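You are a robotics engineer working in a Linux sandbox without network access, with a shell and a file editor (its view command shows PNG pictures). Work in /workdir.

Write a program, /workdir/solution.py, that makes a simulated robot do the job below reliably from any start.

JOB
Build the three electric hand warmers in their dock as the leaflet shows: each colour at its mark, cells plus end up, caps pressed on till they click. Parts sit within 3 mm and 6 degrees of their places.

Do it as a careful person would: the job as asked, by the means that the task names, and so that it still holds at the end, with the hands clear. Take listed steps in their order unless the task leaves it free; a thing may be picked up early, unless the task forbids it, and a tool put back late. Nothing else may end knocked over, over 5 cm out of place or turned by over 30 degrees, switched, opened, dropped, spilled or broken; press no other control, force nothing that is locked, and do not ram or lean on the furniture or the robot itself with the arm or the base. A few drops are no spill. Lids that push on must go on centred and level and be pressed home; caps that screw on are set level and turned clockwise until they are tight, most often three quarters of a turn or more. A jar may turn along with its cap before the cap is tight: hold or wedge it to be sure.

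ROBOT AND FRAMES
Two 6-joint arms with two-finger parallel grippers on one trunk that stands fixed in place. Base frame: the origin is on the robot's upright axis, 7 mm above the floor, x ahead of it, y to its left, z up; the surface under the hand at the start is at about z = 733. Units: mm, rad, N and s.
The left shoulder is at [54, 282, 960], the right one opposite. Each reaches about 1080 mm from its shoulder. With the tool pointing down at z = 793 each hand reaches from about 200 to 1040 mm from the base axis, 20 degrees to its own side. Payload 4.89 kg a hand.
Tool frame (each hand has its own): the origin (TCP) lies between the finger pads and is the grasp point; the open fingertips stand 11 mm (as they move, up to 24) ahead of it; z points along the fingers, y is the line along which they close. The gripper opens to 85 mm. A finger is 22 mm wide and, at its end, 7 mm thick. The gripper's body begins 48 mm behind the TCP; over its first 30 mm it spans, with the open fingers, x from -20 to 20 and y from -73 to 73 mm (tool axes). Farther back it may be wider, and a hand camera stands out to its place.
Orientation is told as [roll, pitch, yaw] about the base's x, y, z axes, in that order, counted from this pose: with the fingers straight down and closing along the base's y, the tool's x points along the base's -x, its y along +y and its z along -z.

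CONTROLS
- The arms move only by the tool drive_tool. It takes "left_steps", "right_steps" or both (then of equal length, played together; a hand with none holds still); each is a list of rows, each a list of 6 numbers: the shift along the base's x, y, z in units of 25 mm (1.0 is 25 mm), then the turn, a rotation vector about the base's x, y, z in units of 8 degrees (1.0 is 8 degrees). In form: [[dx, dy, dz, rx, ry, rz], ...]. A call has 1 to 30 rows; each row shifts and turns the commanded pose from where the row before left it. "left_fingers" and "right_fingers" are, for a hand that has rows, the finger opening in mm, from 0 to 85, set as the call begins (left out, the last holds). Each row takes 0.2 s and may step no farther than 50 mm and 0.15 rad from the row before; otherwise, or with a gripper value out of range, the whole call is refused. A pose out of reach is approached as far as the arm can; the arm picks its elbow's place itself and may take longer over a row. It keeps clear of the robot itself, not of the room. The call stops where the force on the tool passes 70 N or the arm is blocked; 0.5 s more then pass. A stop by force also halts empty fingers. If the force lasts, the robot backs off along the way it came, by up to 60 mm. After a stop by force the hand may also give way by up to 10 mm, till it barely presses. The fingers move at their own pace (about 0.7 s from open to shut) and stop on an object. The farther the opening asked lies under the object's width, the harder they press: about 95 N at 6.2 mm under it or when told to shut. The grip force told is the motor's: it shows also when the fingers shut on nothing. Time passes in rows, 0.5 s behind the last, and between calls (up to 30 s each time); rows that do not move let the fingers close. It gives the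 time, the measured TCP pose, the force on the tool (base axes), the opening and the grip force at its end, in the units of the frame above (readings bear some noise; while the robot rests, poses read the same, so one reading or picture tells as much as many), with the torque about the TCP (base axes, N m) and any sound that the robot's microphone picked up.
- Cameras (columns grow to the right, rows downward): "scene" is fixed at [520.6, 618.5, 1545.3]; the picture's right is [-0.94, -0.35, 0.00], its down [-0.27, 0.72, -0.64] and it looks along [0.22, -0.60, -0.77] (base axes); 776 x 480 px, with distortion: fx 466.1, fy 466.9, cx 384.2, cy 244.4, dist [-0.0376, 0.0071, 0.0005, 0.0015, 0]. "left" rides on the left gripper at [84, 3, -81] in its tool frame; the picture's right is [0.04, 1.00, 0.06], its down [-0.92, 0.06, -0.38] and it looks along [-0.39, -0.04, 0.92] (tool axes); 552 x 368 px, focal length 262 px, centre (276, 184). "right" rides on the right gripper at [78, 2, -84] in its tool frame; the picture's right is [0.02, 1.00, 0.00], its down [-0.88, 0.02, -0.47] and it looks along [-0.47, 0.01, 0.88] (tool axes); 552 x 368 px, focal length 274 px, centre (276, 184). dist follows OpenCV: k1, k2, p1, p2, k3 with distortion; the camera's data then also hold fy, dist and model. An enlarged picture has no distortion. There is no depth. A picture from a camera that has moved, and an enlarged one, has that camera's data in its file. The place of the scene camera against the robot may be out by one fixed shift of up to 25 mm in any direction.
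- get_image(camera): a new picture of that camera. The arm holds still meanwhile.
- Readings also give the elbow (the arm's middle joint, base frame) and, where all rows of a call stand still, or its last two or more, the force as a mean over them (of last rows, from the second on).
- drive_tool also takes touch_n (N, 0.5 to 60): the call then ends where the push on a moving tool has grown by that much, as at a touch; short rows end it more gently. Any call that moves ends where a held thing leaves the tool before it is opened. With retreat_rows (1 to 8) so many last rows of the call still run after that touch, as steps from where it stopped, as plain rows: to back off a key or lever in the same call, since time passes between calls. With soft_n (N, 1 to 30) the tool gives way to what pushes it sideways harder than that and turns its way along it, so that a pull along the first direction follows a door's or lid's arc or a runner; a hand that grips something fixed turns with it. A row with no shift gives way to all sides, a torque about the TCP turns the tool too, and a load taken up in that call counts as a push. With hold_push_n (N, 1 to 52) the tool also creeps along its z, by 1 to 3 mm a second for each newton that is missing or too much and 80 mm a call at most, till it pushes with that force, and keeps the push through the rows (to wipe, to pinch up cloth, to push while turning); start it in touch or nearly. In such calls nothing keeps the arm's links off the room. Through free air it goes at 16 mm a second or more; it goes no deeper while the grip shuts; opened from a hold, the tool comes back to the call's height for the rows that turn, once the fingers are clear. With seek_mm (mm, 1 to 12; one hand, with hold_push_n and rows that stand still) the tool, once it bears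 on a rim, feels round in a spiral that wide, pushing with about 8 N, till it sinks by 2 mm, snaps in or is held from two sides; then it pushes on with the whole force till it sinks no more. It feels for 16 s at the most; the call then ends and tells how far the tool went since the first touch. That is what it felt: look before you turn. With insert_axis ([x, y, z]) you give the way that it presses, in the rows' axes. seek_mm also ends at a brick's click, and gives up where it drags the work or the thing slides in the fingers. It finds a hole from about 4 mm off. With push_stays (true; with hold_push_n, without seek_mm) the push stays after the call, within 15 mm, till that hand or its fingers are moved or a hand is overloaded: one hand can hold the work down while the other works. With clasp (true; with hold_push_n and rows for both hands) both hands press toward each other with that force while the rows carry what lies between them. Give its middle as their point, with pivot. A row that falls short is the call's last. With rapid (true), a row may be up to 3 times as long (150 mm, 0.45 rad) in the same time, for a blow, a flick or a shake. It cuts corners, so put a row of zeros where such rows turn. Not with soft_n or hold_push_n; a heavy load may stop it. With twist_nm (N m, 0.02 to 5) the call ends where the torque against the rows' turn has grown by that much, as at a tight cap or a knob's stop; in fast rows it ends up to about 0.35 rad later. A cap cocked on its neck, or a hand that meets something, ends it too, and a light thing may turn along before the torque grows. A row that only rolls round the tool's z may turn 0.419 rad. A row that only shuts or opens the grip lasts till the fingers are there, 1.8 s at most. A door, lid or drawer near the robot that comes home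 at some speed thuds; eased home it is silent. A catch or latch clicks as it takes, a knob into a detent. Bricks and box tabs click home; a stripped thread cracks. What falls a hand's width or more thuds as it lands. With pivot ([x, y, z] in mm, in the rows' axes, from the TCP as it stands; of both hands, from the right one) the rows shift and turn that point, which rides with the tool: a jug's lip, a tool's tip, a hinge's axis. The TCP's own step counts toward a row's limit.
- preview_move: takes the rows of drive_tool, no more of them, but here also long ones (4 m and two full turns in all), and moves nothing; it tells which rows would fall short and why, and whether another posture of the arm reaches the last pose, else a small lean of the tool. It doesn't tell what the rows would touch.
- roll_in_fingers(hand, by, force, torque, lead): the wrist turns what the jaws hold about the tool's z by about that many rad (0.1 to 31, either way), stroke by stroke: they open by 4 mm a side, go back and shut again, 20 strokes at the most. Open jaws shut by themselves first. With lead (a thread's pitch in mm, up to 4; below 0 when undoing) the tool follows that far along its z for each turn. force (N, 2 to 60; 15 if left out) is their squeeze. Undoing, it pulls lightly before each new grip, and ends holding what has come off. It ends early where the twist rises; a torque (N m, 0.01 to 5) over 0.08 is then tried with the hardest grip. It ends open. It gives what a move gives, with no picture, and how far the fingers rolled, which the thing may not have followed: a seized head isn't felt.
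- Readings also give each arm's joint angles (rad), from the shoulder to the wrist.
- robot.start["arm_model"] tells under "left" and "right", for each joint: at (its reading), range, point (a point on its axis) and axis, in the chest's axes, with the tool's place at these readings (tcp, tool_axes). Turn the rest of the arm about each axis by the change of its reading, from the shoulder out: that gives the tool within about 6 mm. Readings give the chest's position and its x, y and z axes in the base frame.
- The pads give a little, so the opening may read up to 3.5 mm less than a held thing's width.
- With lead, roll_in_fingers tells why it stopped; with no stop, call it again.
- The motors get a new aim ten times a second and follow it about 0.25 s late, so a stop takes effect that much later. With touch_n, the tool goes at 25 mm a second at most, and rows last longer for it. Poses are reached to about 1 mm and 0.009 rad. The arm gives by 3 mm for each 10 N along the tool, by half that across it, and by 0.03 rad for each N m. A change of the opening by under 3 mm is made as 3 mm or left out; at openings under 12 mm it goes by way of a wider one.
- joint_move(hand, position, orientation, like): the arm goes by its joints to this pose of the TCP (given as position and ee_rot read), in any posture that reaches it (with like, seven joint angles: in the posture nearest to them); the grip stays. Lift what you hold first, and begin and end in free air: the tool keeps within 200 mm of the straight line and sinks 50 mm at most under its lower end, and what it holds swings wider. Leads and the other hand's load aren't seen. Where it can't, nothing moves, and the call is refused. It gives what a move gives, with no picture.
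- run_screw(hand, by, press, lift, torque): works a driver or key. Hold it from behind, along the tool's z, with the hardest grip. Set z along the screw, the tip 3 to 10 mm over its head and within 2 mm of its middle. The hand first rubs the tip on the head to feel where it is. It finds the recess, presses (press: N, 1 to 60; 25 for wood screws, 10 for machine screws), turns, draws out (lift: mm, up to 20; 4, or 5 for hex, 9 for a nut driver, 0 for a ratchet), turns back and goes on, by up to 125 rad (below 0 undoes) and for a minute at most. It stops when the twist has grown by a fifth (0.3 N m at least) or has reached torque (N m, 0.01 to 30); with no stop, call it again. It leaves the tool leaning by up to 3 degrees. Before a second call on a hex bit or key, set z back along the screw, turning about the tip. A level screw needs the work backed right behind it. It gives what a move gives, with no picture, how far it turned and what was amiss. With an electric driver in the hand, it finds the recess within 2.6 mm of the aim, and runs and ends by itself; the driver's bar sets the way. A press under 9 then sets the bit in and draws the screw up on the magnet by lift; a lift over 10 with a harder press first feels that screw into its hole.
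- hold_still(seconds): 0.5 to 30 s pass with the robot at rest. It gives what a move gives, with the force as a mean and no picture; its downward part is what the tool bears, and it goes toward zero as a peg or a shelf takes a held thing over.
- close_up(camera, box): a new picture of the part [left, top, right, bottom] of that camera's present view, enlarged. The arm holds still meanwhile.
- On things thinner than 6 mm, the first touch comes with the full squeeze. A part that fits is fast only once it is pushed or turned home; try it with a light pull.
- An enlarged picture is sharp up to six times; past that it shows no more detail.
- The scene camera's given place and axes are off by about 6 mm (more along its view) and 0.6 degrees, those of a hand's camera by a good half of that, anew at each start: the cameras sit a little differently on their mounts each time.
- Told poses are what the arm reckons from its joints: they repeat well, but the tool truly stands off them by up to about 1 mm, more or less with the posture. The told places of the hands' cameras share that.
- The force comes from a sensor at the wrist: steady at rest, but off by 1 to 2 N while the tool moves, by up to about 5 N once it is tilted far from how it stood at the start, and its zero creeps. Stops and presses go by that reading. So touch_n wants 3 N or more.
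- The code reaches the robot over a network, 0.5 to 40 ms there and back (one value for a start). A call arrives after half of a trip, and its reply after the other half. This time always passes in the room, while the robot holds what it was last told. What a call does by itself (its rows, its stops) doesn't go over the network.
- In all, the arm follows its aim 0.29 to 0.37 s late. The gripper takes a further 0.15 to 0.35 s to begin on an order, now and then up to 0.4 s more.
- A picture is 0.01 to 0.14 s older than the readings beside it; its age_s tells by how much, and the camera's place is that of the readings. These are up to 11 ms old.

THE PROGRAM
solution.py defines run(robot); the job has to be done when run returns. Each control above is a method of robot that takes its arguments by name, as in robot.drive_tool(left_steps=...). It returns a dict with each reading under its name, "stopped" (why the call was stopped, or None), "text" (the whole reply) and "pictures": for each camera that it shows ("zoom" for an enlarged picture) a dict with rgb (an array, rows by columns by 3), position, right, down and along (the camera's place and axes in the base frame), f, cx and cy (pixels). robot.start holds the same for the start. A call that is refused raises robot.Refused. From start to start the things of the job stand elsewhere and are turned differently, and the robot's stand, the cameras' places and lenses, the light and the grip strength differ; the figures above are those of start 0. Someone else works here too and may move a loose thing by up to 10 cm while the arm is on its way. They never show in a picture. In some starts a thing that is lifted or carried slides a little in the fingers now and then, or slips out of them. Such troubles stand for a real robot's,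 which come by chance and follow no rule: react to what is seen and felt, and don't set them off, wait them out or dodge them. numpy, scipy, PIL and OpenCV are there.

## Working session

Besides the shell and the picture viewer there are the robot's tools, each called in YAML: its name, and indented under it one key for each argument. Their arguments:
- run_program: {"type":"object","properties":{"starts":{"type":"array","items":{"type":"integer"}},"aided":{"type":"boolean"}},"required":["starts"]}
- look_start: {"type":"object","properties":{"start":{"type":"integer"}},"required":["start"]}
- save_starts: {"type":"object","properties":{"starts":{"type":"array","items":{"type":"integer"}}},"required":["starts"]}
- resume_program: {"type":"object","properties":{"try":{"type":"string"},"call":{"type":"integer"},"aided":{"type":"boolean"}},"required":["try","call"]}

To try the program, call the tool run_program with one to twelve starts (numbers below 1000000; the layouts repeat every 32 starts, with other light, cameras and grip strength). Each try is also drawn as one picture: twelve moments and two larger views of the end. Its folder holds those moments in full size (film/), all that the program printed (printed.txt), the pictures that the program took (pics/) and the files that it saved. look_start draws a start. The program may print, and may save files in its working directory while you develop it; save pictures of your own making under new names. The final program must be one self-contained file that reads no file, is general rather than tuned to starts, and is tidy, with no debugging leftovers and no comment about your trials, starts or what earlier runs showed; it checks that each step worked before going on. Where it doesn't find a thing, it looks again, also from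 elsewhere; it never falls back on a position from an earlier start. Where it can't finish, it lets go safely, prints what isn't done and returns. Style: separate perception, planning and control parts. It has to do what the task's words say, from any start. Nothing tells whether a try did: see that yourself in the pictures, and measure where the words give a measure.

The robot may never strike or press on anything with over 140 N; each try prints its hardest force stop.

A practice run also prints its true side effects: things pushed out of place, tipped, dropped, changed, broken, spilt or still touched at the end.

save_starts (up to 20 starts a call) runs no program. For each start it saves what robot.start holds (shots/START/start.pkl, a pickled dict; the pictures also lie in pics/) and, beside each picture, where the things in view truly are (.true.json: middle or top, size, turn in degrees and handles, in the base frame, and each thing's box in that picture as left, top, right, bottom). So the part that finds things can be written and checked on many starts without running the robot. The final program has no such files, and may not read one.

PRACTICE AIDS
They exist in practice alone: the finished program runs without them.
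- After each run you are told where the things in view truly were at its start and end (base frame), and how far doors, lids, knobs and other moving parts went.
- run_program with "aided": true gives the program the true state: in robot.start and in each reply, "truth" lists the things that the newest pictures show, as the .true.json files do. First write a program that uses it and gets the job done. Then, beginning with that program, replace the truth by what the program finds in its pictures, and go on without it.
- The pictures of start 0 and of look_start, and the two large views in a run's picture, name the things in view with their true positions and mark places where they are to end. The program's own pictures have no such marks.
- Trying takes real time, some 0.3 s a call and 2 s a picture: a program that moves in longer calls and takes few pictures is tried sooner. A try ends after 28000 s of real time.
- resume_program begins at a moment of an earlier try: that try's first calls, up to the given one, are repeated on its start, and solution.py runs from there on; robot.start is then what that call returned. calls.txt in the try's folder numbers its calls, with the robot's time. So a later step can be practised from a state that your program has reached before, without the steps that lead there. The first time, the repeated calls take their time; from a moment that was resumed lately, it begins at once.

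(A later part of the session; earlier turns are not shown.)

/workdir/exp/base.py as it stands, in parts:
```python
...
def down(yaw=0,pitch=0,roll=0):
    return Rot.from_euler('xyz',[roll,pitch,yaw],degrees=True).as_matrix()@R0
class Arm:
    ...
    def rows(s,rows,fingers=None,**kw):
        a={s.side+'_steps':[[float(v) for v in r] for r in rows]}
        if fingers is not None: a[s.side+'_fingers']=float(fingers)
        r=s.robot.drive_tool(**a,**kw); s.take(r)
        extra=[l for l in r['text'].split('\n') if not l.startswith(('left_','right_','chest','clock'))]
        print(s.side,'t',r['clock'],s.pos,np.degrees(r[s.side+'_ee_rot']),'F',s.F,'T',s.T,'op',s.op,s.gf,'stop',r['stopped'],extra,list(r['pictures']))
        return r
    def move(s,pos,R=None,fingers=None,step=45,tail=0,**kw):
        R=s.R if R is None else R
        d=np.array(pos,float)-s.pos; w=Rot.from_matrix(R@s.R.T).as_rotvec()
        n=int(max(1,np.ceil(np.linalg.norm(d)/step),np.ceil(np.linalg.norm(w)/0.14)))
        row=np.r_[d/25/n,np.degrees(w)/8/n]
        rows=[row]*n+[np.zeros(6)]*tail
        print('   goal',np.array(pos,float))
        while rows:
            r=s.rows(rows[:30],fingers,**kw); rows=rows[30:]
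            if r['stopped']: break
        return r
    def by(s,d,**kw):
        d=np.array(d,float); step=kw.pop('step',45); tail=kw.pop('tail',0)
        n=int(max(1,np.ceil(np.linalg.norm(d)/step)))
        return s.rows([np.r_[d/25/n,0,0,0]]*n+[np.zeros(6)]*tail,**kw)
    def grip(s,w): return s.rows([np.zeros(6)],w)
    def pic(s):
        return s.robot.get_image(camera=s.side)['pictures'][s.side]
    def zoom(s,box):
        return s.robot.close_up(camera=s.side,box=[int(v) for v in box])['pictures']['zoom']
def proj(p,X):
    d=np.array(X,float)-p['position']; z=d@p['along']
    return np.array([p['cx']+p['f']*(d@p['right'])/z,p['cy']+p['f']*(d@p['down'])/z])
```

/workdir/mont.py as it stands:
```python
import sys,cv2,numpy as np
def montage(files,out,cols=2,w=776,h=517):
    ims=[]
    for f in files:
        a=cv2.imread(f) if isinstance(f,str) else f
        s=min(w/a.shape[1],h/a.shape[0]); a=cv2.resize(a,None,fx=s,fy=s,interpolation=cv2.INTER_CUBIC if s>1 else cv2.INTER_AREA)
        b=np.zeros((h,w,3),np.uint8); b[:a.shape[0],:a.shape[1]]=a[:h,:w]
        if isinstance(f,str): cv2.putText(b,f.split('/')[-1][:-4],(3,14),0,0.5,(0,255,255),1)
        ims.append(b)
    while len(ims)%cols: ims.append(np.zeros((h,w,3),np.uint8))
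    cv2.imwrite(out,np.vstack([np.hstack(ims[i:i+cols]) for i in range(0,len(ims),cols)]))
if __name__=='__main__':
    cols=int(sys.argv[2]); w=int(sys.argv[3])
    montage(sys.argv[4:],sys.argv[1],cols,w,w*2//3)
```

View /workdir/tmp/a.png

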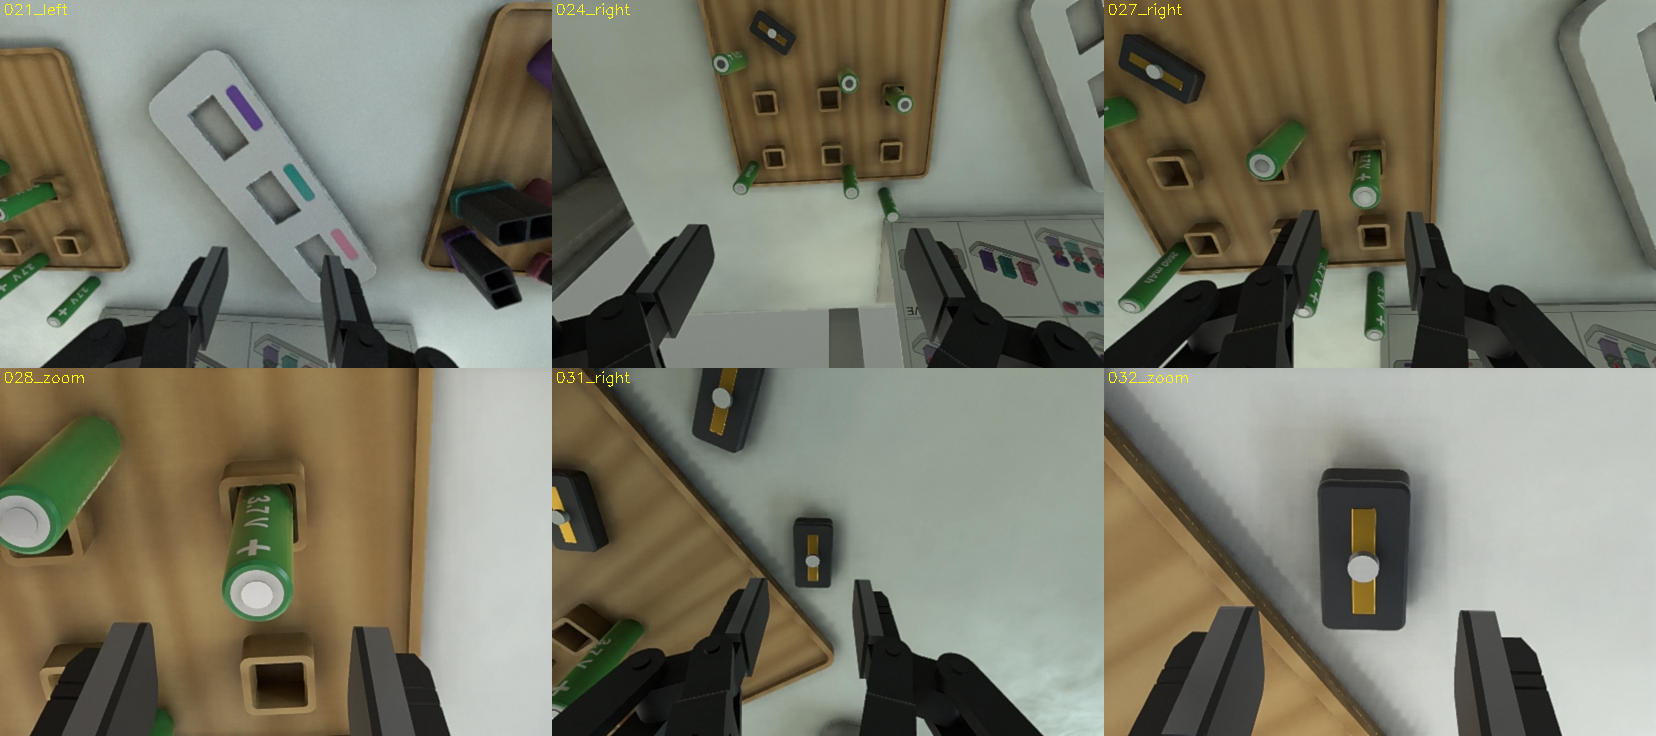

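View /workdir/runs/003_start0/film.png

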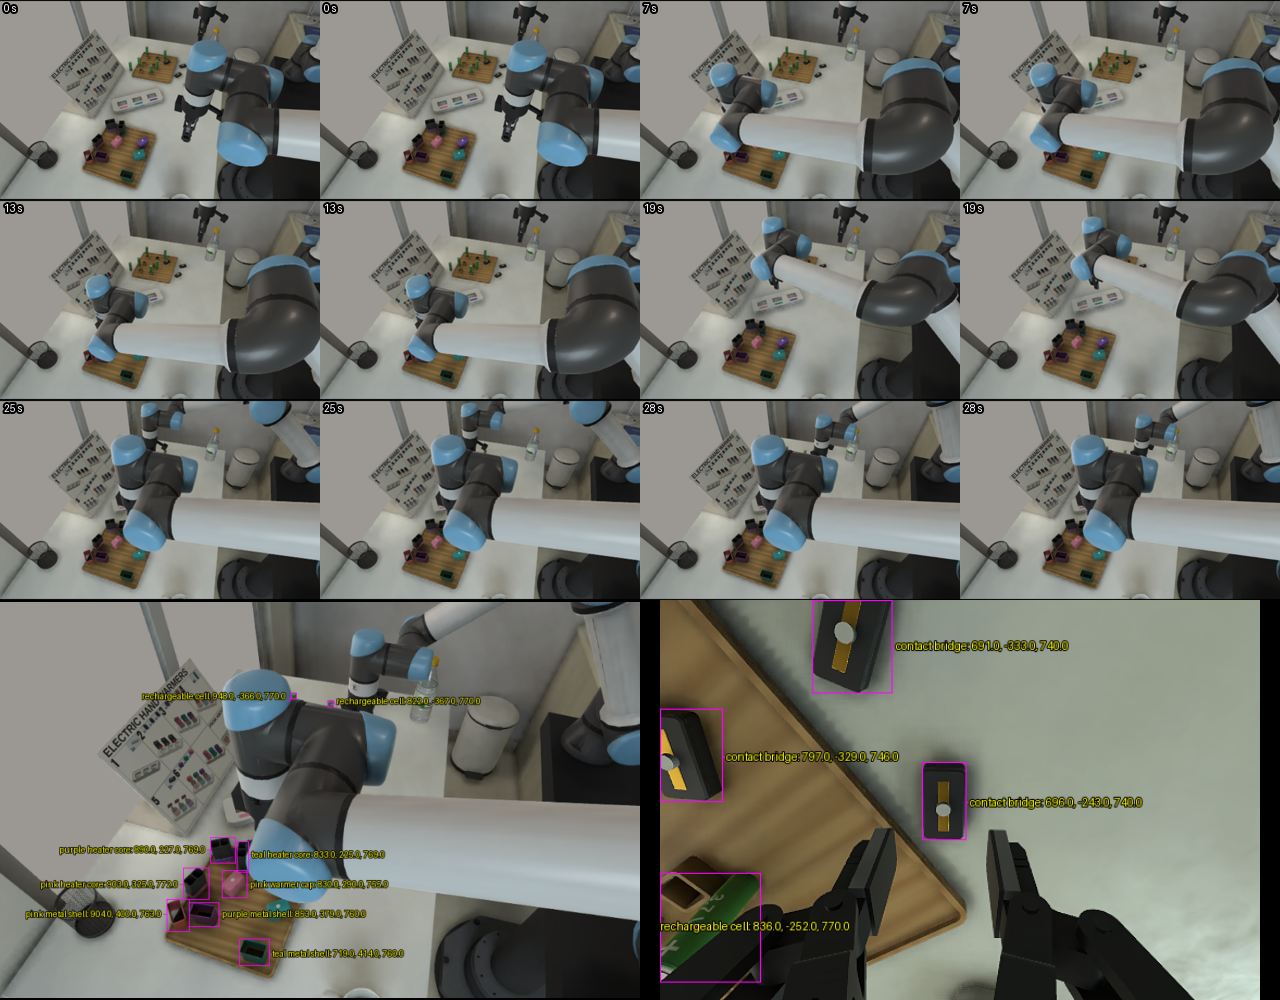

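```bash
cd /workdir && cat >> exp/base.py <<'EOF'
def mount(arm):
    p=arm.robot.start['pictures'][arm.side]; a=Arm(arm.robot,arm.side)
    return a.R.T@(p['position']-a.pos), a.R.T@np.c_[p['right'],p['down'],p['along']], p['f']
def campose(arm):
    t,C,f=mount(arm); C=arm.R@C
    return dict(position=arm.pos+arm.R@t,right=C[:,0],down=C[:,1],along=C[:,2],f=f,cx=276,cy=184)
def aim(arm,X,R,dist,v=-0.25,**kw):
    t,C,f=mount(arm); d=R@C@np.array([0,v,1.]); d/=np.linalg.norm(d)
    arm.move(np.array(X)-d*dist-R@t,R,**kw)
def snap(arm,X,rad):
    p=campose(arm); u,v=proj(p,X); h=rad*p['f']/((np.array(X)-p['position'])@p['along'])
    return arm.zoom([max(0,u-1.5*h),max(0,v-h),min(552,u+1.5*h),min(368,v+h)])
EOF
cat > exp/e2.py <<'EOF'
def run(robot):
    L=Arm(robot,'left'); R=Arm(robot,'right')
    L.move([780,0,1000],down(0,-55)); p=L.pic()
    for y in (130,45,-45,-130):
        snap(L,[985,y,800],70); snap(L,[1040,y,900],70)
    D=[830,10,750]
    for yaw in (0,-90,90):
        aim(L,D,down(yaw),260); snap(L,D,130)
    def show(A,B,X,yaw,ztip,w,sgn):
        A.move([X[0],X[1],900],down(yaw),fingers=w+14)
        A.move([X[0],X[1],ztip+24],down(yaw))
        A.grip(w-4); A.by([0,0,0])
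        A.move([X[0],X[1],900],down(yaw)); A.pic(); snap(A,A.pos+[0,0,-40],45)
        A.move([620,60*sgn,900],down(0,0,-90*sgn))
        P=A.pos+A.R[:,2]*35
        aim(B,P,down(0,0,30*sgn),260); snap(B,P,45)
        aim(B,P,down(0,0,70*sgn),260); snap(B,P,35)
        B.move([600,-250*sgn,1050],down(0))
        A.move([X[0],X[1],900],down(yaw)); snap(A,A.pos+[0,0,-40],45)
        A.move([X[0],X[1],ztip+24+6],down(yaw))
        A.by([0,0,-10],step=1,touch_n=4)
        A.grip(w+14); A.by([0,0,120])
    L.move([700,300,1000],down(0))
    show(L,R,[830,290],74,755,29,1)
    show(L,R,[719,414],5,766,29,1)
    show(L,R,[833,225],-72,785,24,1)
    L.move([600,250,1050],down(0))
    show(R,L,[822,-367],0,785,17,-1)
    show(R,L,[696,-243],61,736,23,-1)
EOF
cat exp/base.py exp/e2.py > solution.py
```

```text
(no output)
```

run_program:
  starts: [0]
  aided: true

```text
start 0: the program ran to its end; ended at 131 s after 113 calls; force stops 0; side effects: none; picture: runs/004_start0/film.png
truly, at the start (base frame, mm): pink heater core middle [903.0, 325.0, 772.0], turned 75.0 degrees; pink metal shell middle [904.0, 400.0, 763.0], turned -44.0 degrees; rechargeable cell middle [986.0, -191.0, 764.0], turned -7.0 degrees; rechargeable cell middle [951.0, -243.0, 770.0], turned -25.0 degrees; contact bridge middle [696.0, -243.0, 740.0], turned -119.0 degrees; teal heater core middle [833.0, 225.0, 769.0], turned -72.0 degrees; teal metal shell middle [719.0, 414.0, 760.0], turned 5.0 degrees; rechargeable cell middle [948.0, -366.0, 770.0], turned -173.0 degrees; rechargeable cell middle [854.0, -199.0, 770.0], turned 37.0 degrees; contact bridge middle [691.0, -333.0, 740.0], turned 39.0 degrees; purple heater core middle [890.0, 227.0, 769.0], turned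 34.0 degrees; purple metal shell middle [853.0, 379.0, 760.0], turned 11.0 degrees; rechargeable cell middle [836.0, -252.0, 770.0], turned 92.0 degrees; rechargeable cell middle [822.0, -367.0, 770.0], turned -13.0 degrees; contact bridge middle [797.0, -329.0, 746.0], turned -123.0 degrees; pink warmer cap middle [830.0, 290.0, 755.0], turned -106.0 degrees
truly, at the end (base frame, mm): pink heater core middle [903.0, 325.0, 772.0], turned 75.0 degrees; pink metal shell middle [904.0, 400.0, 763.0], turned -44.0 degrees; rechargeable cell middle [986.0, -191.0, 764.0], turned -7.0 degrees; rechargeable cell middle [951.0, -243.0, 770.0], turned -25.0 degrees; contact bridge middle [696.0, -243.0, 740.0], turned -119.0 degrees; teal heater core middle [833.0, 225.0, 769.0], turned -72.0 degrees; teal metal shell middle [719.0, 414.0, 760.0], turned 5.0 degrees; rechargeable cell middle [948.0, -366.0, 770.0], turned -173.0 degrees; rechargeable cell middle [854.0, -199.0, 770.0], turned 37.0 degrees; contact bridge middle [691.0, -333.0, 740.0], turned 39.0 degrees; purple heater core middle [890.0, 227.0, 769.0], turned 34.0 degrees; purple metal shell middle [853.0, 379.0, 760.0], turned 11.0 degrees; rechargeable cell middle [836.0, -252.0, 770.0], turned 92.0 degrees; rechargeable cell middle [822.0, -367.0, 770.0], turned -13.0 degrees; contact bridge middle [797.0, -329.0, 746.0], turned -123.0 degrees; pink warmer cap middle [830.0, 290.0, 755.0], turned -106.0 degrees
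1.4 1067. ] [-29.62   0.17   0.11] F [ 1.2 -1.   0.8] T [ 0.16  0.17 -0.05] op 38.0 0.1 stop None ["left joints allow a turn about the tool's z of: [3.142, -2.793]", 'hardest press of base, trunk or arm so far: 61 N', 'stops so far: 2'] []
   goal [678.53 133.58 970.43]
left t 118.6 [678.8 133.4 970.9] [-70.02  -0.17  -0.11] F [ 1.6 -1.7  0.5] T [ 0.18  0.12 -0.14] op 38.0 0.1 stop None ["left joints allow a turn about the tool's z of: [2.618, -3.316]", 'hardest press of base, trunk or arm so far: 61 N', 'stops so far: 2'] []
   goal [ 600.  250. 1050.]
left t 121.0 [ 600.   250.  1049.4] [-0.11 -0.23  0.17] F [ 0.6  0.  -0.9] T [0.   0.09 0.01] op 38.0 0.2 stop None ["left joints allow a turn about the tool's z of: [2.967, -2.967]", 'hardest press of base, trunk or arm so far: 61 N', 'stops so far: 2'] []
   goal [ 696. -243.  900.]
right t 124.2 [ 695.8 -243.5  900.3] [ 0.17  0.11 61.08] F [ 0.7 -0.2 -0.2] T [0.02 0.1  0.  ] op 22.4 35.8 stop None ["right joints allow a turn about the tool's z of: [4.014, -1.92]", 'hardest press of base, trunk or arm so far: 61 N', 'stops so far: 2'] []
   goal [ 696. -243.  766.]
right t 125.4 [ 695.7 -243.2  765. ] [-0.29 -0.06 61.08] F [-0.1  0.2  0.2] T [-0.04 -0.01  0.  ] op 22.4 35.7 stop None ["right joints allow a turn about the tool's z of: [4.014, -1.92]", 'hardest press of base, trunk or arm so far: 61 N', 'stops so far: 2'] []
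right t 127.7 [ 696.2 -243.2  760.3] [-0.29 -0.06 61.08] F [1.  0.2 0.8] T [-0.01  0.15  0.  ] op 22.4 35.4 stop stopped in row 9 (right hand): the force on the tool changed by as much as was asked; the commanded pose now lies on the row's line, as far along as the tool got ["right joints allow a turn about the tool's z of: [4.014, -1.92]", 'hardest press of base, trunk or arm so far: 61 N', 'stops so far: 2', "stopped in row 9 (right hand): the force on the tool changed by as much as was asked; the commanded pose now lies on the row's line, as far along as the tool got"] []
right t 129.3 [ 696.2 -243.2  760.4] [-0.29 -0.06 61.08] F [ 1.  -0.4  0.3] T [0.04 0.14 0.  ] op 36.8 0.3 stop None ["right joints allow a turn about the tool's z of: [4.014, -1.92]", 'hardest press of base, trunk or arm so far: 61 N', 'stops so far: 2'] []
right t 130.6 [ 695.9 -243.3  880.3] [-0.4  -0.11 61.13] F [ 0.  -0.4 -0.8] T [ 0.07 -0.01  0.  ] op 36.4 0.0 stop None ["right joints allow a turn about the tool's z of: [4.014, -1.92]", 'hardest press of base, trunk or arm so far: 61 N', 'stops so far: 2'] []
```

```bash
cd /workdir; sed -e 's/\["[a-z]* joints allow[^]]*\]"//' runs/004_start0/printed.txt | cut -c1-260 | sed -n 9,400p | grep -v '^   goal' | awk '{print}' | sed -e "s/, 'hardest press of base, trunk or arm so far:/ HP/" -e "s/, 'stops so far:/ S/" | cut -c1-200 | head -70; ls runs/004_start0/pics | grep png | tr '\n' ' '
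```

```text
left t 12.2 [827.7  16.7 925.1] [ -0.57   0.63 165.53] F [ 0.7  0.7 -0.7] T [-0.09  0.11  0.  ] op 85.2 0.0 stop None ['left hand out of reach, approached as far as the arm can: row 1 (row 1: joint 6 
left t 13.6 [827.1  16.4 925.2] [ -1.09   0.29 165.47] F [ 0.3  0.3 -0.1] T [-0.04  0.04  0.01] op 43.2 0.1 stop None ['left hand out of reach, approached as far as the arm can: row 1 (row 1: joint 6 
left t 14.4 [826.8  17.4 924.2] [ -1.09   0.29 165.47] F [-0.2  0.3 -0.2] T [-0.03 -0.02  0.01] op 43.2 0.1 stop None ['left hand out of reach, approached as far as the arm can: row 1 (row 1: joint 6 
left t 15.7 [826.8  17.4 924.2] [ -1.09   0.29 165.47] F [-0.5  0.4 -0.4] T [-0.05 -0.07  0.01] op 25.6 0.0 stop None ] []
left t 16.5 [826.8  17.4 924.2] [ -1.09   0.29 165.47] F [-0.2  0.5 -0.3] T [-0.06 -0.03  0.01] op 25.6 0.2 stop None ] []
left t 17.3 [826.4  18.4 924.2] [ -1.09   0.29 165.47] F [-0.1  0.  -0.3] T [ 0.   -0.01  0.01] op 25.6 0.1 stop None ['left hand out of reach, approached as far as the arm can: row 1 (row 1: joint 6 
left t 18.1 [824.3  17.8 923.9] [ -1.49   0.97 165.47] F [0.8 0.1 0.1] T [-0.02  0.12 -0.01] op 25.2 0.3 stop None ['left hand out of reach, approached as far as the arm can: row 1 (row 1: joint 6 at 
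right t 20.3 [ 840.4  -69.4 1032.5] [29.91  0.17  0.23] F [-0.5 -4.4 -1.6] T [ 0.47 -0.01 -0.03] op 85.2 0.0 stop None ] []
right t 22.1 [ 841.7 -140.4  943. ] [70.3   0.11 -0.57] F [-1.6 -3.8 -2.7] T [ 0.59 -0.04 -0.31] op 85.2 0.1 stop None ] []
right t 24.5 [ 599.2 -249.9 1050.2] [0.   0.06 0.  ] F [ 0.3 -0.3 -0.6] T [ 0.04  0.06 -0.02] op 85.2 0.1 stop None ] []
left t 25.3 [825.1  17.6 923.5] [ -1.6    0.97 165.53] F [ 0.4  0.5 -0.4] T [-0.06  0.07  0.01] op 25.6 0.3 stop None ['left hand out of reach, approached as far as the arm can: row 1 (row 1: joint 6 
left t 26.2 [824.8  18.6 922.4] [ -1.6    0.97 165.53] F [ 0.9 -0.1  0. ] T [0.03 0.12 0.02] op 25.6 0.3 stop None ['left hand out of reach, approached as far as the arm can: row 1 (row 1: joint 6 at 
left t 28.8 [824.9  18.7 912.3] [ -1.6    0.97 165.53] F [0.5 0.4 0.3] T [-0.06  0.07  0.02] op 25.6 0.1 stop None ] []
left t 30.0 [824.9  18.7 912.3] [ -1.6    0.97 165.53] F [0.6 0.4 0.5] T [-0.05  0.09  0.02] op 43.2 0.0 stop None ] []
left t 31.2 [ 824.5   18.9 1032.8] [ -1.49   1.09 165.47] F [ 0.5  0.1 -0.8] T [-0.03  0.07  0.  ] op 43.2 0.0 stop None ] []
left t 32.0 [ 824.2   19.  1032.5] [ -1.6    0.97 165.47] F [ 0.7  0.2 -1.2] T [-0.02  0.09  0.  ] op 43.2 0.0 stop None ['left hand out of reach, approached as far as the arm can: row 1 (row 1: joint
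left t 32.8 [ 822.8   20.  1031.3] [ -2.29   1.09 165.47] F [ 0.9 -0.4 -0.4] T [0.07 0.12 0.01] op 43.2 0.1 stop None ['left hand out of reach, approached as far as the arm can: row 1 (row 1: joint 6 
left t 34.2 [ 822.8   19.8 1031.4] [ -2.29   1.09 165.47] F [ 0.9 -0.7 -0.5] T [0.11 0.12 0.01] op 25.2 0.4 stop None ] []
left t 35.0 [ 822.8   19.8 1031.4] [ -2.29   1.09 165.47] F [ 1.1 -0.3 -0.2] T [0.05 0.15 0.01] op 25.2 0.1 stop None ] []
left t 35.9 [ 822.8   19.8 1031.4] [ -2.29   1.09 165.47] F [ 1.1 -0.6 -0.3] T [0.09 0.15 0.01] op 25.2 0.1 stop None ['left hand out of reach, approached as far as the arm can: row 1 (row 1: joint 6 
left t 36.7 [ 822.    19.4 1030.3] [ -2.18   1.83 165.01] F [ 1.  -0.3 -0.6] T [0.05 0.14 0.01] op 25.2 0.1 stop None ['left hand out of reach, approached as far as the arm can: row 1 (row 1: joint 6 
right t 38.9 [ 839.6  -66.6 1139.1] [29.91 -0.11  0.11] F [-0.3 -4.3 -1.6] T [ 0.52  0.   -0.01] op 85.2 0.1 stop None ] []
right t 40.5 [ 838.7 -139.1 1050.5] [69.9   0.    0.23] F [-1.9 -4.1 -2.4] T [ 0.59 -0.06 -0.36] op 85.2 0.0 stop None ] []
right t 42.9 [ 600.4 -249.5 1049.2] [ 0.23 -0.11 -0.17] F [ 0.5  0.2 -0.8] T [-0.02  0.07 -0.02] op 85.2 0.0 stop None ] []
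left t 43.8 [ 820.9   19.1 1030.4] [ -2.18   1.78 164.95] F [ 0.6 -1.3 -0.5] T [0.19 0.07 0.01] op 25.2 0.0 stop None ['left hand out of reach, approached as far as the arm can: row 1 (row 1: joint 6 
left t 44.6 [ 819.7   19.9 1029.6] [ -2.64   1.49 165.01] F [ 0.9  0.  -0.3] T [0.   0.13 0.01] op 25.2 0.1 stop None ['left hand out of reach, approached as far as the arm can: row 1 (row 1: joint 6 
left t 47.2 [ 820.3   20.2 1019.5] [ -2.64   1.49 165.01] F [0.6 0.2 0.2] T [-0.02  0.08  0.01] op 25.2 0.1 stop None ] []
left t 48.4 [ 820.3   20.2 1019.5] [ -2.64   1.49 165.01] F [ 0.7  0.  -0.1] T [0.01 0.1  0.01] op 43.2 0.3 stop None ] []
left t 49.5 [ 817.7   21.4 1067.7] [ -2.41   2.18 165.01] F [ 0.5 -0.5 -1.5] T [0.07 0.06 0.01] op 43.6 1.1 stop None ['left hand out of reach, approached as far as the arm can: row 2 (row 2: joint 3,
left t 53.3 [833.6 224.1 901.1] [  0.11   0.   -71.68] F [ 0.2 -0.4 -0.1] T [0.05 0.03 0.01] op 38.4 0.0 stop None ] []
left t 54.5 [833.5 224.8 807.8] [ -0.06   0.   -72.19] F [0.5 0.1 0. ] T [0.   0.07 0.01] op 38.4 0.0 stop None ] []
left t 55.7 [833.6 224.8 807.7] [ -0.06   0.   -72.19] F [ 0.   0.5 -0.3] T [-0.06 -0.02  0.01] op 22.8 33.9 stop None ] []
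left t 56.5 [833.6 224.8 807.7] [ -0.06   0.   -72.19] F [ 0.2  0.3 -0.2] T [-0.03  0.03  0.01] op 22.8 33.2 stop None ] []
left t 57.7 [832.3 225.6 901.1] [ -0.06   0.   -72.19] F [-0.1  0.4 -1.3] T [-0.05 -0.01  0.01] op 22.8 33.3 stop None ] []
left t 61.1 [622.7  62.5 899.5] [-88.98  -0.57  -0.69] F [ 1.3 -1.3  0.3] T [ 0.14  0.06 -0.1 ] op 22.8 33.5 stop None ["left hand out of reach, approached as far as the arm can: row 14 (row 14: the a
right t 62.8 [ 637.8  -59.6 1042.5] [29.62 -0.17  0.23] F [-0.4 -2.1 -1.1] T [ 0.39 -0.05 -0.06] op 85.2 0.0 stop None ] []
right t 64.6 [ 638.1 -131.7  953.2] [70.3   0.11  0.  ] F [-2.3 -3.6 -2.4] T [ 0.54 -0.08 -0.4 ] op 85.2 0.1 stop None ] []
right t 67.0 [ 600.5 -250.1 1050.3] [ 0.    0.11 -0.23] F [ 0.8 -0.1  0.2] T [ 0.02  0.12 -0.01] op 85.2 0.1 stop None ] []
left t 70.5 [833.2 225.4 900. ] [  0.11   0.29 -71.79] F [ 0.2  0.  -0.7] T [0.   0.03 0.  ] op 22.8 33.8 stop None ] []
left t 71.5 [832.2 224.2 814.4] [  0.    -0.29 -72.31] F [ 0.7  0.6 -0.8] T [-0.1   0.08  0.01] op 22.8 33.3 stop None ] []
left t 73.9 [832.5 224.5 808. ] [  0.    -0.23 -72.31] F [0.4 0.1 0.8] T [0.02 0.05 0.02] op 22.8 33.7 stop stopped in row 10 (left hand): the force on the tool changed by as much as was asked; the co
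left t 75.1 [832.5 224.5 808. ] [  0.    -0.29 -72.31] F [0.4 0.1 0.4] T [-0.02  0.06  0.02] op 38.0 0.0 stop None ] []
left t 76.3 [832.4 224.7 927.8] [  0.    -0.23 -72.31] F [ 1.3 -0.2 -1.1] T [0.03 0.18 0.  ] op 38.0 0.0 stop None ] []
left t 79.0 [ 600.3  249.9 1049.1] [-0.29 -0.23  0.29] F [-0.1  0.5 -0.7] T [-0.07 -0.02  0.01] op 38.0 0.1 stop None ] []
right t 81.0 [ 821.5 -367.5  900. ] [ 0.29  0.23 -0.11] F [0.1 0.  0. ] T [0.   0.02 0.  ] op 31.6 0.1 stop None ] []
right t 82.2 [ 821.9 -366.4  809.2] [-0.23  0.   -0.11] F [-0.1  0.4 -0.3] T [-0.06  0.    0.  ] op 31.6 0.0 stop None ] []
right t 84.0 [ 821.9 -366.5  809.1] [-0.23  0.    0.4 ] F [ 0.3 -0.4 -0.1] T [0.08 0.04 0.  ] op 17.2 42.7 stop None ] []
right t 84.8 [ 821.9 -366.5  809.1] [-0.23  0.    0.4 ] F [ 0.  -0.4 -0.1] T [0.07 0.   0.  ] op 17.2 42.6 stop None ] []
right t 86.0 [ 821.8 -367.2  899.7] [ 0.   -0.4  -0.11] F [ 0.4 -0.3 -0.8] T [ 0.04  0.06 -0.02] op 17.2 42.7 stop None ] []
right t 88.8 [ 663.7 -121.7  908.2] [71.62 -0.97 -0.11] F [-2.6 -3.8 -2.7] T [ 0.52 -0.09 -0.44] op 17.2 42.1 stop stopped in row 12 (right hand): the arm was blocked (forearm on something outside); t
left t 90.8 [ 709.4    7.4 1044.2] [-30.02   0.11  -0.17] F [ 0.6 -0.3  1.1] T [ 0.11  0.1  -0.02] op 38.0 0.1 stop None , 'the right forearm leant on something, up to 15 N' HP 35 N' S 1'] []
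left t 92.5 [709.9  79.8 948.1] [-70.19   0.     0.  ] F [ 1.3 -0.9  0.6] T [ 0.16  0.1  -0.09] op 38.0 0.2 stop None , 'the right forearm leant on something, up to 17 N' HP 35 N' S 1'] []
left t 94.9 [ 600.2  249.2 1050.1] [-0.23 -0.29  0.17] F [ 1.3  0.4 -0.8] T [-0.05  0.18  0.  ] op 38.0 0.0 stop None , 'the right forearm leant on something, up to 17 N' HP 35 N' S 1'] []
right t 97.3 [ 821.5 -366.8  898.3] [ 0.23  0.   -0.17] F [-0.2  0.6 -0.4] T [-0.09 -0.04 -0.01] op 17.2 42.6 stop None , 'the right forearm leant on something, up to 16 N' HP 35 N' S 1'] []
right t 98.3 [ 822.1 -367.5  815.4] [ 0.   -0.11 -0.11] F [0.2 0.3 0.1] T [-0.03  0.04 -0.01] op 17.2 42.8 stop None  HP 35 N' S 1'] []
right t 101.0 [ 822.1 -367.6  808.9] [ 0.    0.   -0.11] F [ 0.6  0.  -0.3] T [ 0.01  0.05 -0.01] op 17.2 42.9 stop stopped in row 10 (right hand): the force on the tool changed by as much as was aske
right t 102.2 [ 822.1 -367.6  809. ] [ 0.11  0.   -0.11] F [ 0.5  0.3 -0.6] T [-0.04  0.07  0.  ] op 30.8 0.0 stop None  HP 35 N' S 1'] []
right t 103.4 [ 821.8 -367.7  928.3] [ 0.11 -0.11 -0.11] F [-0.3 -0.4 -0.6] T [ 0.05 -0.05  0.  ] op 30.8 0.2 stop None  HP 35 N' S 1'] []
right t 105.6 [ 696.3 -242.4  900.5] [-0.23  0.   61.13] F [ 0.5 -0.2  0. ] T [0.04 0.08 0.  ] op 36.8 0.1 stop None  HP 35 N' S 1'] []
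right t 107.0 [ 695.4 -242.7  760.1] [ 0.    0.17 61.19] F [0.3 0.  0.1] T [0.01 0.05 0.  ] op 36.8 0.2 stop None  HP 35 N' S 1'] []
right t 108.4 [ 695.7 -242.7  760.2] [ 0.    0.17 61.08] F [-0.1 -0.6  0.3] T [ 0.08 -0.02 -0.01] op 22.4 35.8 stop None  HP 35 N' S 1'] []
right t 109.2 [ 695.7 -242.7  760.2] [ 0.    0.17 61.08] F [ 0.1 -0.3  0.6] T [0.04 0.01 0.  ] op 22.4 35.9 stop None  HP 35 N' S 1'] []
right t 110.7 [ 695.9 -243.4  900.5] [ 0.    0.17 61.08] F [ 0.4  0.1 -0.9] T [-0.01  0.07 -0.01] op 22.4 35.7 stop None  HP 35 N' S 1'] []
right t 114.9 [634.6 -69.3 923. ] [83.77 -4.81  3.5 ] F [-3.1 -3.3 -3.3] T [ 0.55 -0.01 -0.6 ] op 22.4 36.1 stop stopped in row 14 (right hand): the arm was blocked (forearm on something outside); the
left t 116.7 [ 678.7   61.4 1067. ] [-29.62   0.17   0.11] F [ 1.2 -1.   0.8] T [ 0.16  0.17 -0.05] op 38.0 0.1 stop None  HP 61 N' S 2'] []
left t 118.6 [678.8 133.4 970.9] [-70.02  -0.17  -0.11] F [ 1.6 -1.7  0.5] T [ 0.18  0.12 -0.14] op 38.0 0.1 stop None  HP 61 N' S 2'] []
left t 121.0 [ 600.   250.  1049.4] [-0.11 -0.23  0.17] F [ 0.6  0.  -0.9] T [0.   0.09 0.01] op 38.0 0.2 stop None  HP 61 N' S 2'] []
right t 124.2 [ 695.8 -243.5  900.3] [ 0.17  0.11 61.08] F [ 0.7 -0.2 -0.2] T [0.02 0.1  0.  ] op 22.4 35.8 stop None  HP 61 N' S 2'] []
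right t 125.4 [ 695.7 -243.2  765. ] [-0.29 -0.06 61.08] F [-0.1  0.2  0.2] T [-0.04 -0.01  0.  ] op 22.4 35.7 stop None  HP 61 N' S 2'] []
right t 127.7 [ 696.2 -243.2  760.3] [-0.29 -0.06 61.08] F [1.  0.2 0.8] T [-0.01  0.15  0.  ] op 22.4 35.4 stop stopped in row 9 (right hand): the force on the tool changed by as much as was asked; t
000_left.png 000_right.png 000_scene.png 002_left.png 003_zoom.png 004_zoom.png 005_zoom.png 006_zoom.png 007_zoom.png 008_zoom.png 009_zoom.png 010_zoom.png 012_zoom.png 015_zoom.png 017_zoom.png 025_left.png 026_zoom.png 030_zoom.png 032_zoom.png 036_zoom.png 047_left.png 048_zoom.png 052_zoom.png 054_zoom.png 058_zoom.png 070_left.png 071_zoom.png 075_zoom.png 077_zoom.png 081_zoom.png 095_right.png 096_zoom.png 100_zoom.png 102_zoom.png 106_zoom.png 118_right.png 119_zoom.png 123_zoom.png 125_zoom.png 129_zoom.png 
```

```bash
cd /workdir && python3 -c "
import cv2
from mont import montage
d='runs/004_start0/pics/'
ims=[cv2.imread(d+'%03d_zoom.png'%i)[::-1,::-1].copy() for i in (4,6,8,10,3,5,7,9)]+[cv2.imread(d+'002_left.png')[::-1,::-1].copy()]
montage(ims,'tmp/a.png',3,552,368)
montage([d+n+'.png' for n in '070_left 075_zoom 077_zoom 095_right 100_zoom 102_zoom 119_zoom 123_zoom 125_zoom'.split()],'tmp/b.png',3,552,368)
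"
```

```text
(no output)
```

View /workdir/tmp/a.png

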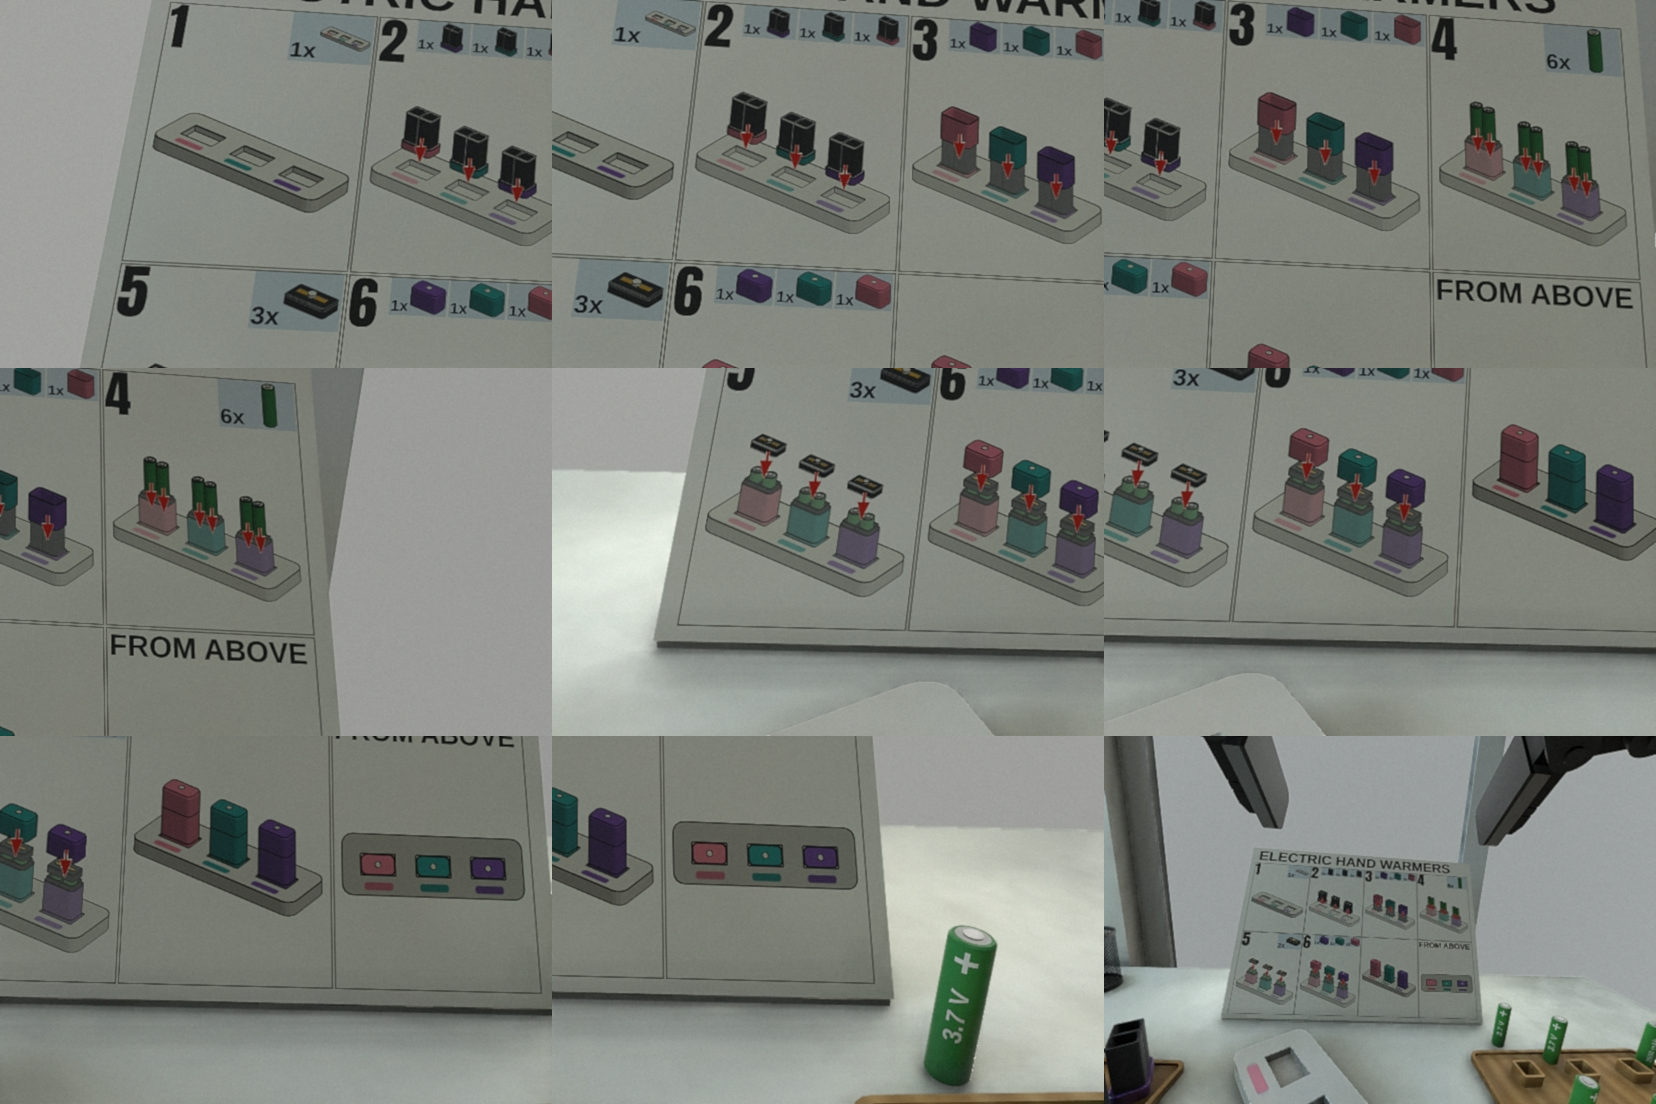

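View /workdir/tmp/b.png

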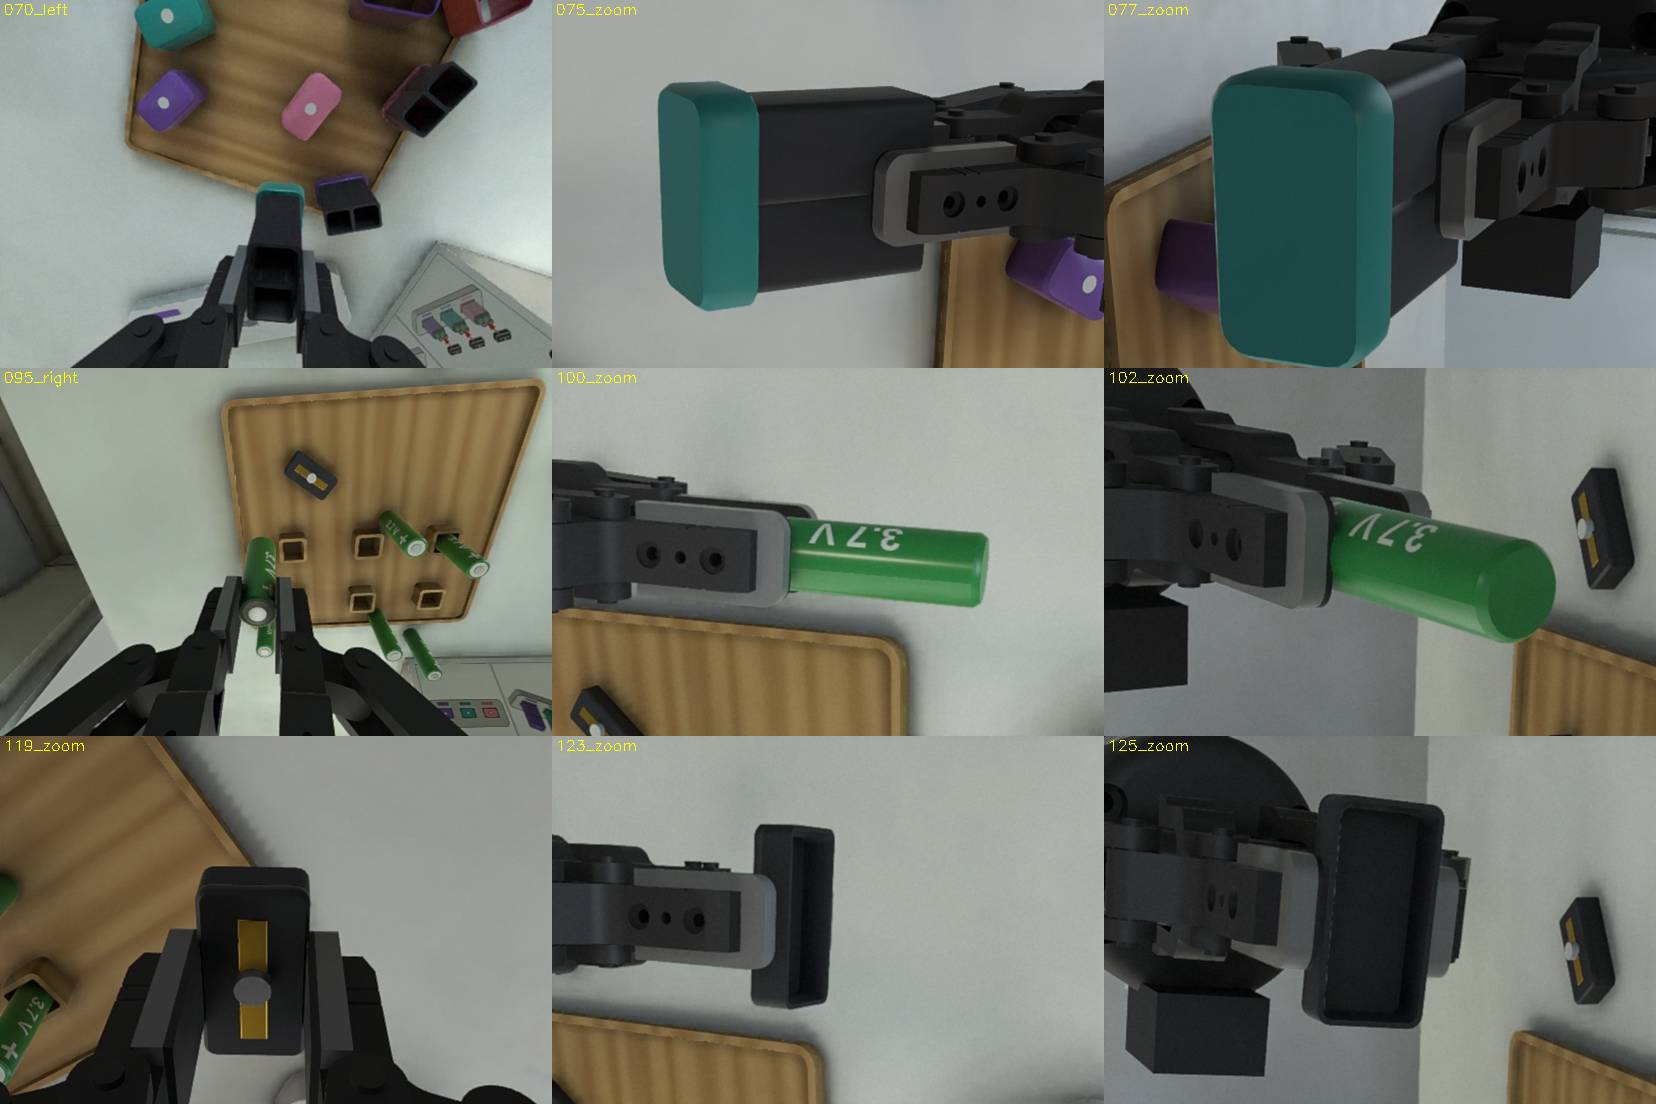

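```bash
cd /workdir && python3 - <<'EOF'
s=open('exp/base.py').read()
s=s.replace("""        extra=[l for l in r['text'].split('\\n') if not l.startswith(('left_','right_','chest','clock'))]""","""        extra=[l[:150] for l in r['text'].split('\\n') if not l.startswith(('left_','right_','chest','clock','left joints','right joints'))]""")
s=s.replace(""",'stop',r['stopped'],extra,list(r['pictures']))""",""",extra)""")
s=s.replace("""        print('   goal',np.array(pos,float))\n""","")
open('exp/base.py','w').write(s)
EOF
cat > exp/e3.py <<'EOF'
def run(robot):
    L=Arm(robot,'left'); R=Arm(robot,'right')
    S=[]
    def keep(tag,A,p): S.append(dict(tag=tag,side=A.side,pos=A.pos.copy(),R=A.R.copy(),op=A.op,pic=p))
    D=np.array([830,10,750])
    def calib(A):
        for w in (85,40,20):
            A.grip(w); keep('fingers',A,A.pic() if w>50 else snap(A,A.pos+[0,0,-10],28))
        A.grip(85)
        for yaw,pitch,roll,dist,v in [(0,0,0,300,-.2),(-45,0,0,260,-.3),(-90,0,0,250,0),(-135,0,0,300,-.3),(-30,0,20,260,-.2),(0,20,0,260,-.2),(30,-20,0,300,-.2),(45,0,0,230,-.1),(90,0,0,260,-.3),(135,0,0,300,-.3),(0,0,0,400,-.3)]:
            aim(A,D,down(yaw,pitch,roll),dist,v); keep('dock',A,snap(A,D,115))
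    calib(L)
    def orbit(A,tag,X,yaws,rad=42):
        for yaw in yaws:
            aim(A,X,down(yaw),230,-.45); keep(tag,A,snap(A,X,rad)) if yaw==yaws[0] else 0
            aim(A,X,down(yaw,-25),250,0.1); keep(tag,A,snap(A,X,rad))
    orbit(L,'cap',[830,290,755],[-16,-60,20],34)
    orbit(L,'shell',[719,414,760],[5,-85,-130],38)
    orbit(L,'core',[833,225,769],[-72,18,70],45)
    L.move([700,300,1000],down(0))
    def show(A,B,X,yaw,ztip,w,sgn,tag):
        A.move([X[0],X[1],900],down(yaw),fingers=w+14)
        A.move([X[0],X[1],ztip+24],down(yaw))
        A.grip(w-4)
        A.move([X[0],X[1],900],down(yaw)); keep('held'+tag,A,snap(A,A.pos+[0,0,-25],38))
        A.move([620,100,1000],down(0))
        A.move([620,100*sgn,1000],down(0,0,-75*sgn))
        P=A.pos+A.R[:,2]*30
        aim(B,P,down(0,0,45*sgn),260); keep('under',B,snap(B,P,35))
        aim(B,P,down(0,0,75*sgn),260); keep('under',B,snap(B,P,32))
        B.move([600,-250*sgn,1050],down(0))
        A.move([620,100,1000],down(0))
        A.move([X[0],X[1],900],down(yaw))
        A.move([X[0],X[1],ztip+24+6],down(yaw))
        A.by([0,0,-10],step=1,touch_n=4)
        A.grip(w+14); A.by([0,0,120])
    show(L,R,[830,290],74,755,29,1,'cap')
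    show(L,R,[719,414],5,766,29,1,'shell')
    L.move([600,300,1050],down(0))
    calib(R)
    orbit(R,'cell',[822,-367,770],[0,-60,60],40)
    orbit(R,'bridge',[696,-243,740],[-29,-75,-119],28)
    pickle.dump(S,open('S.pkl','wb'))
EOF
cat exp/base.py exp/e3.py > solution.py
```

```text
(no output)
```

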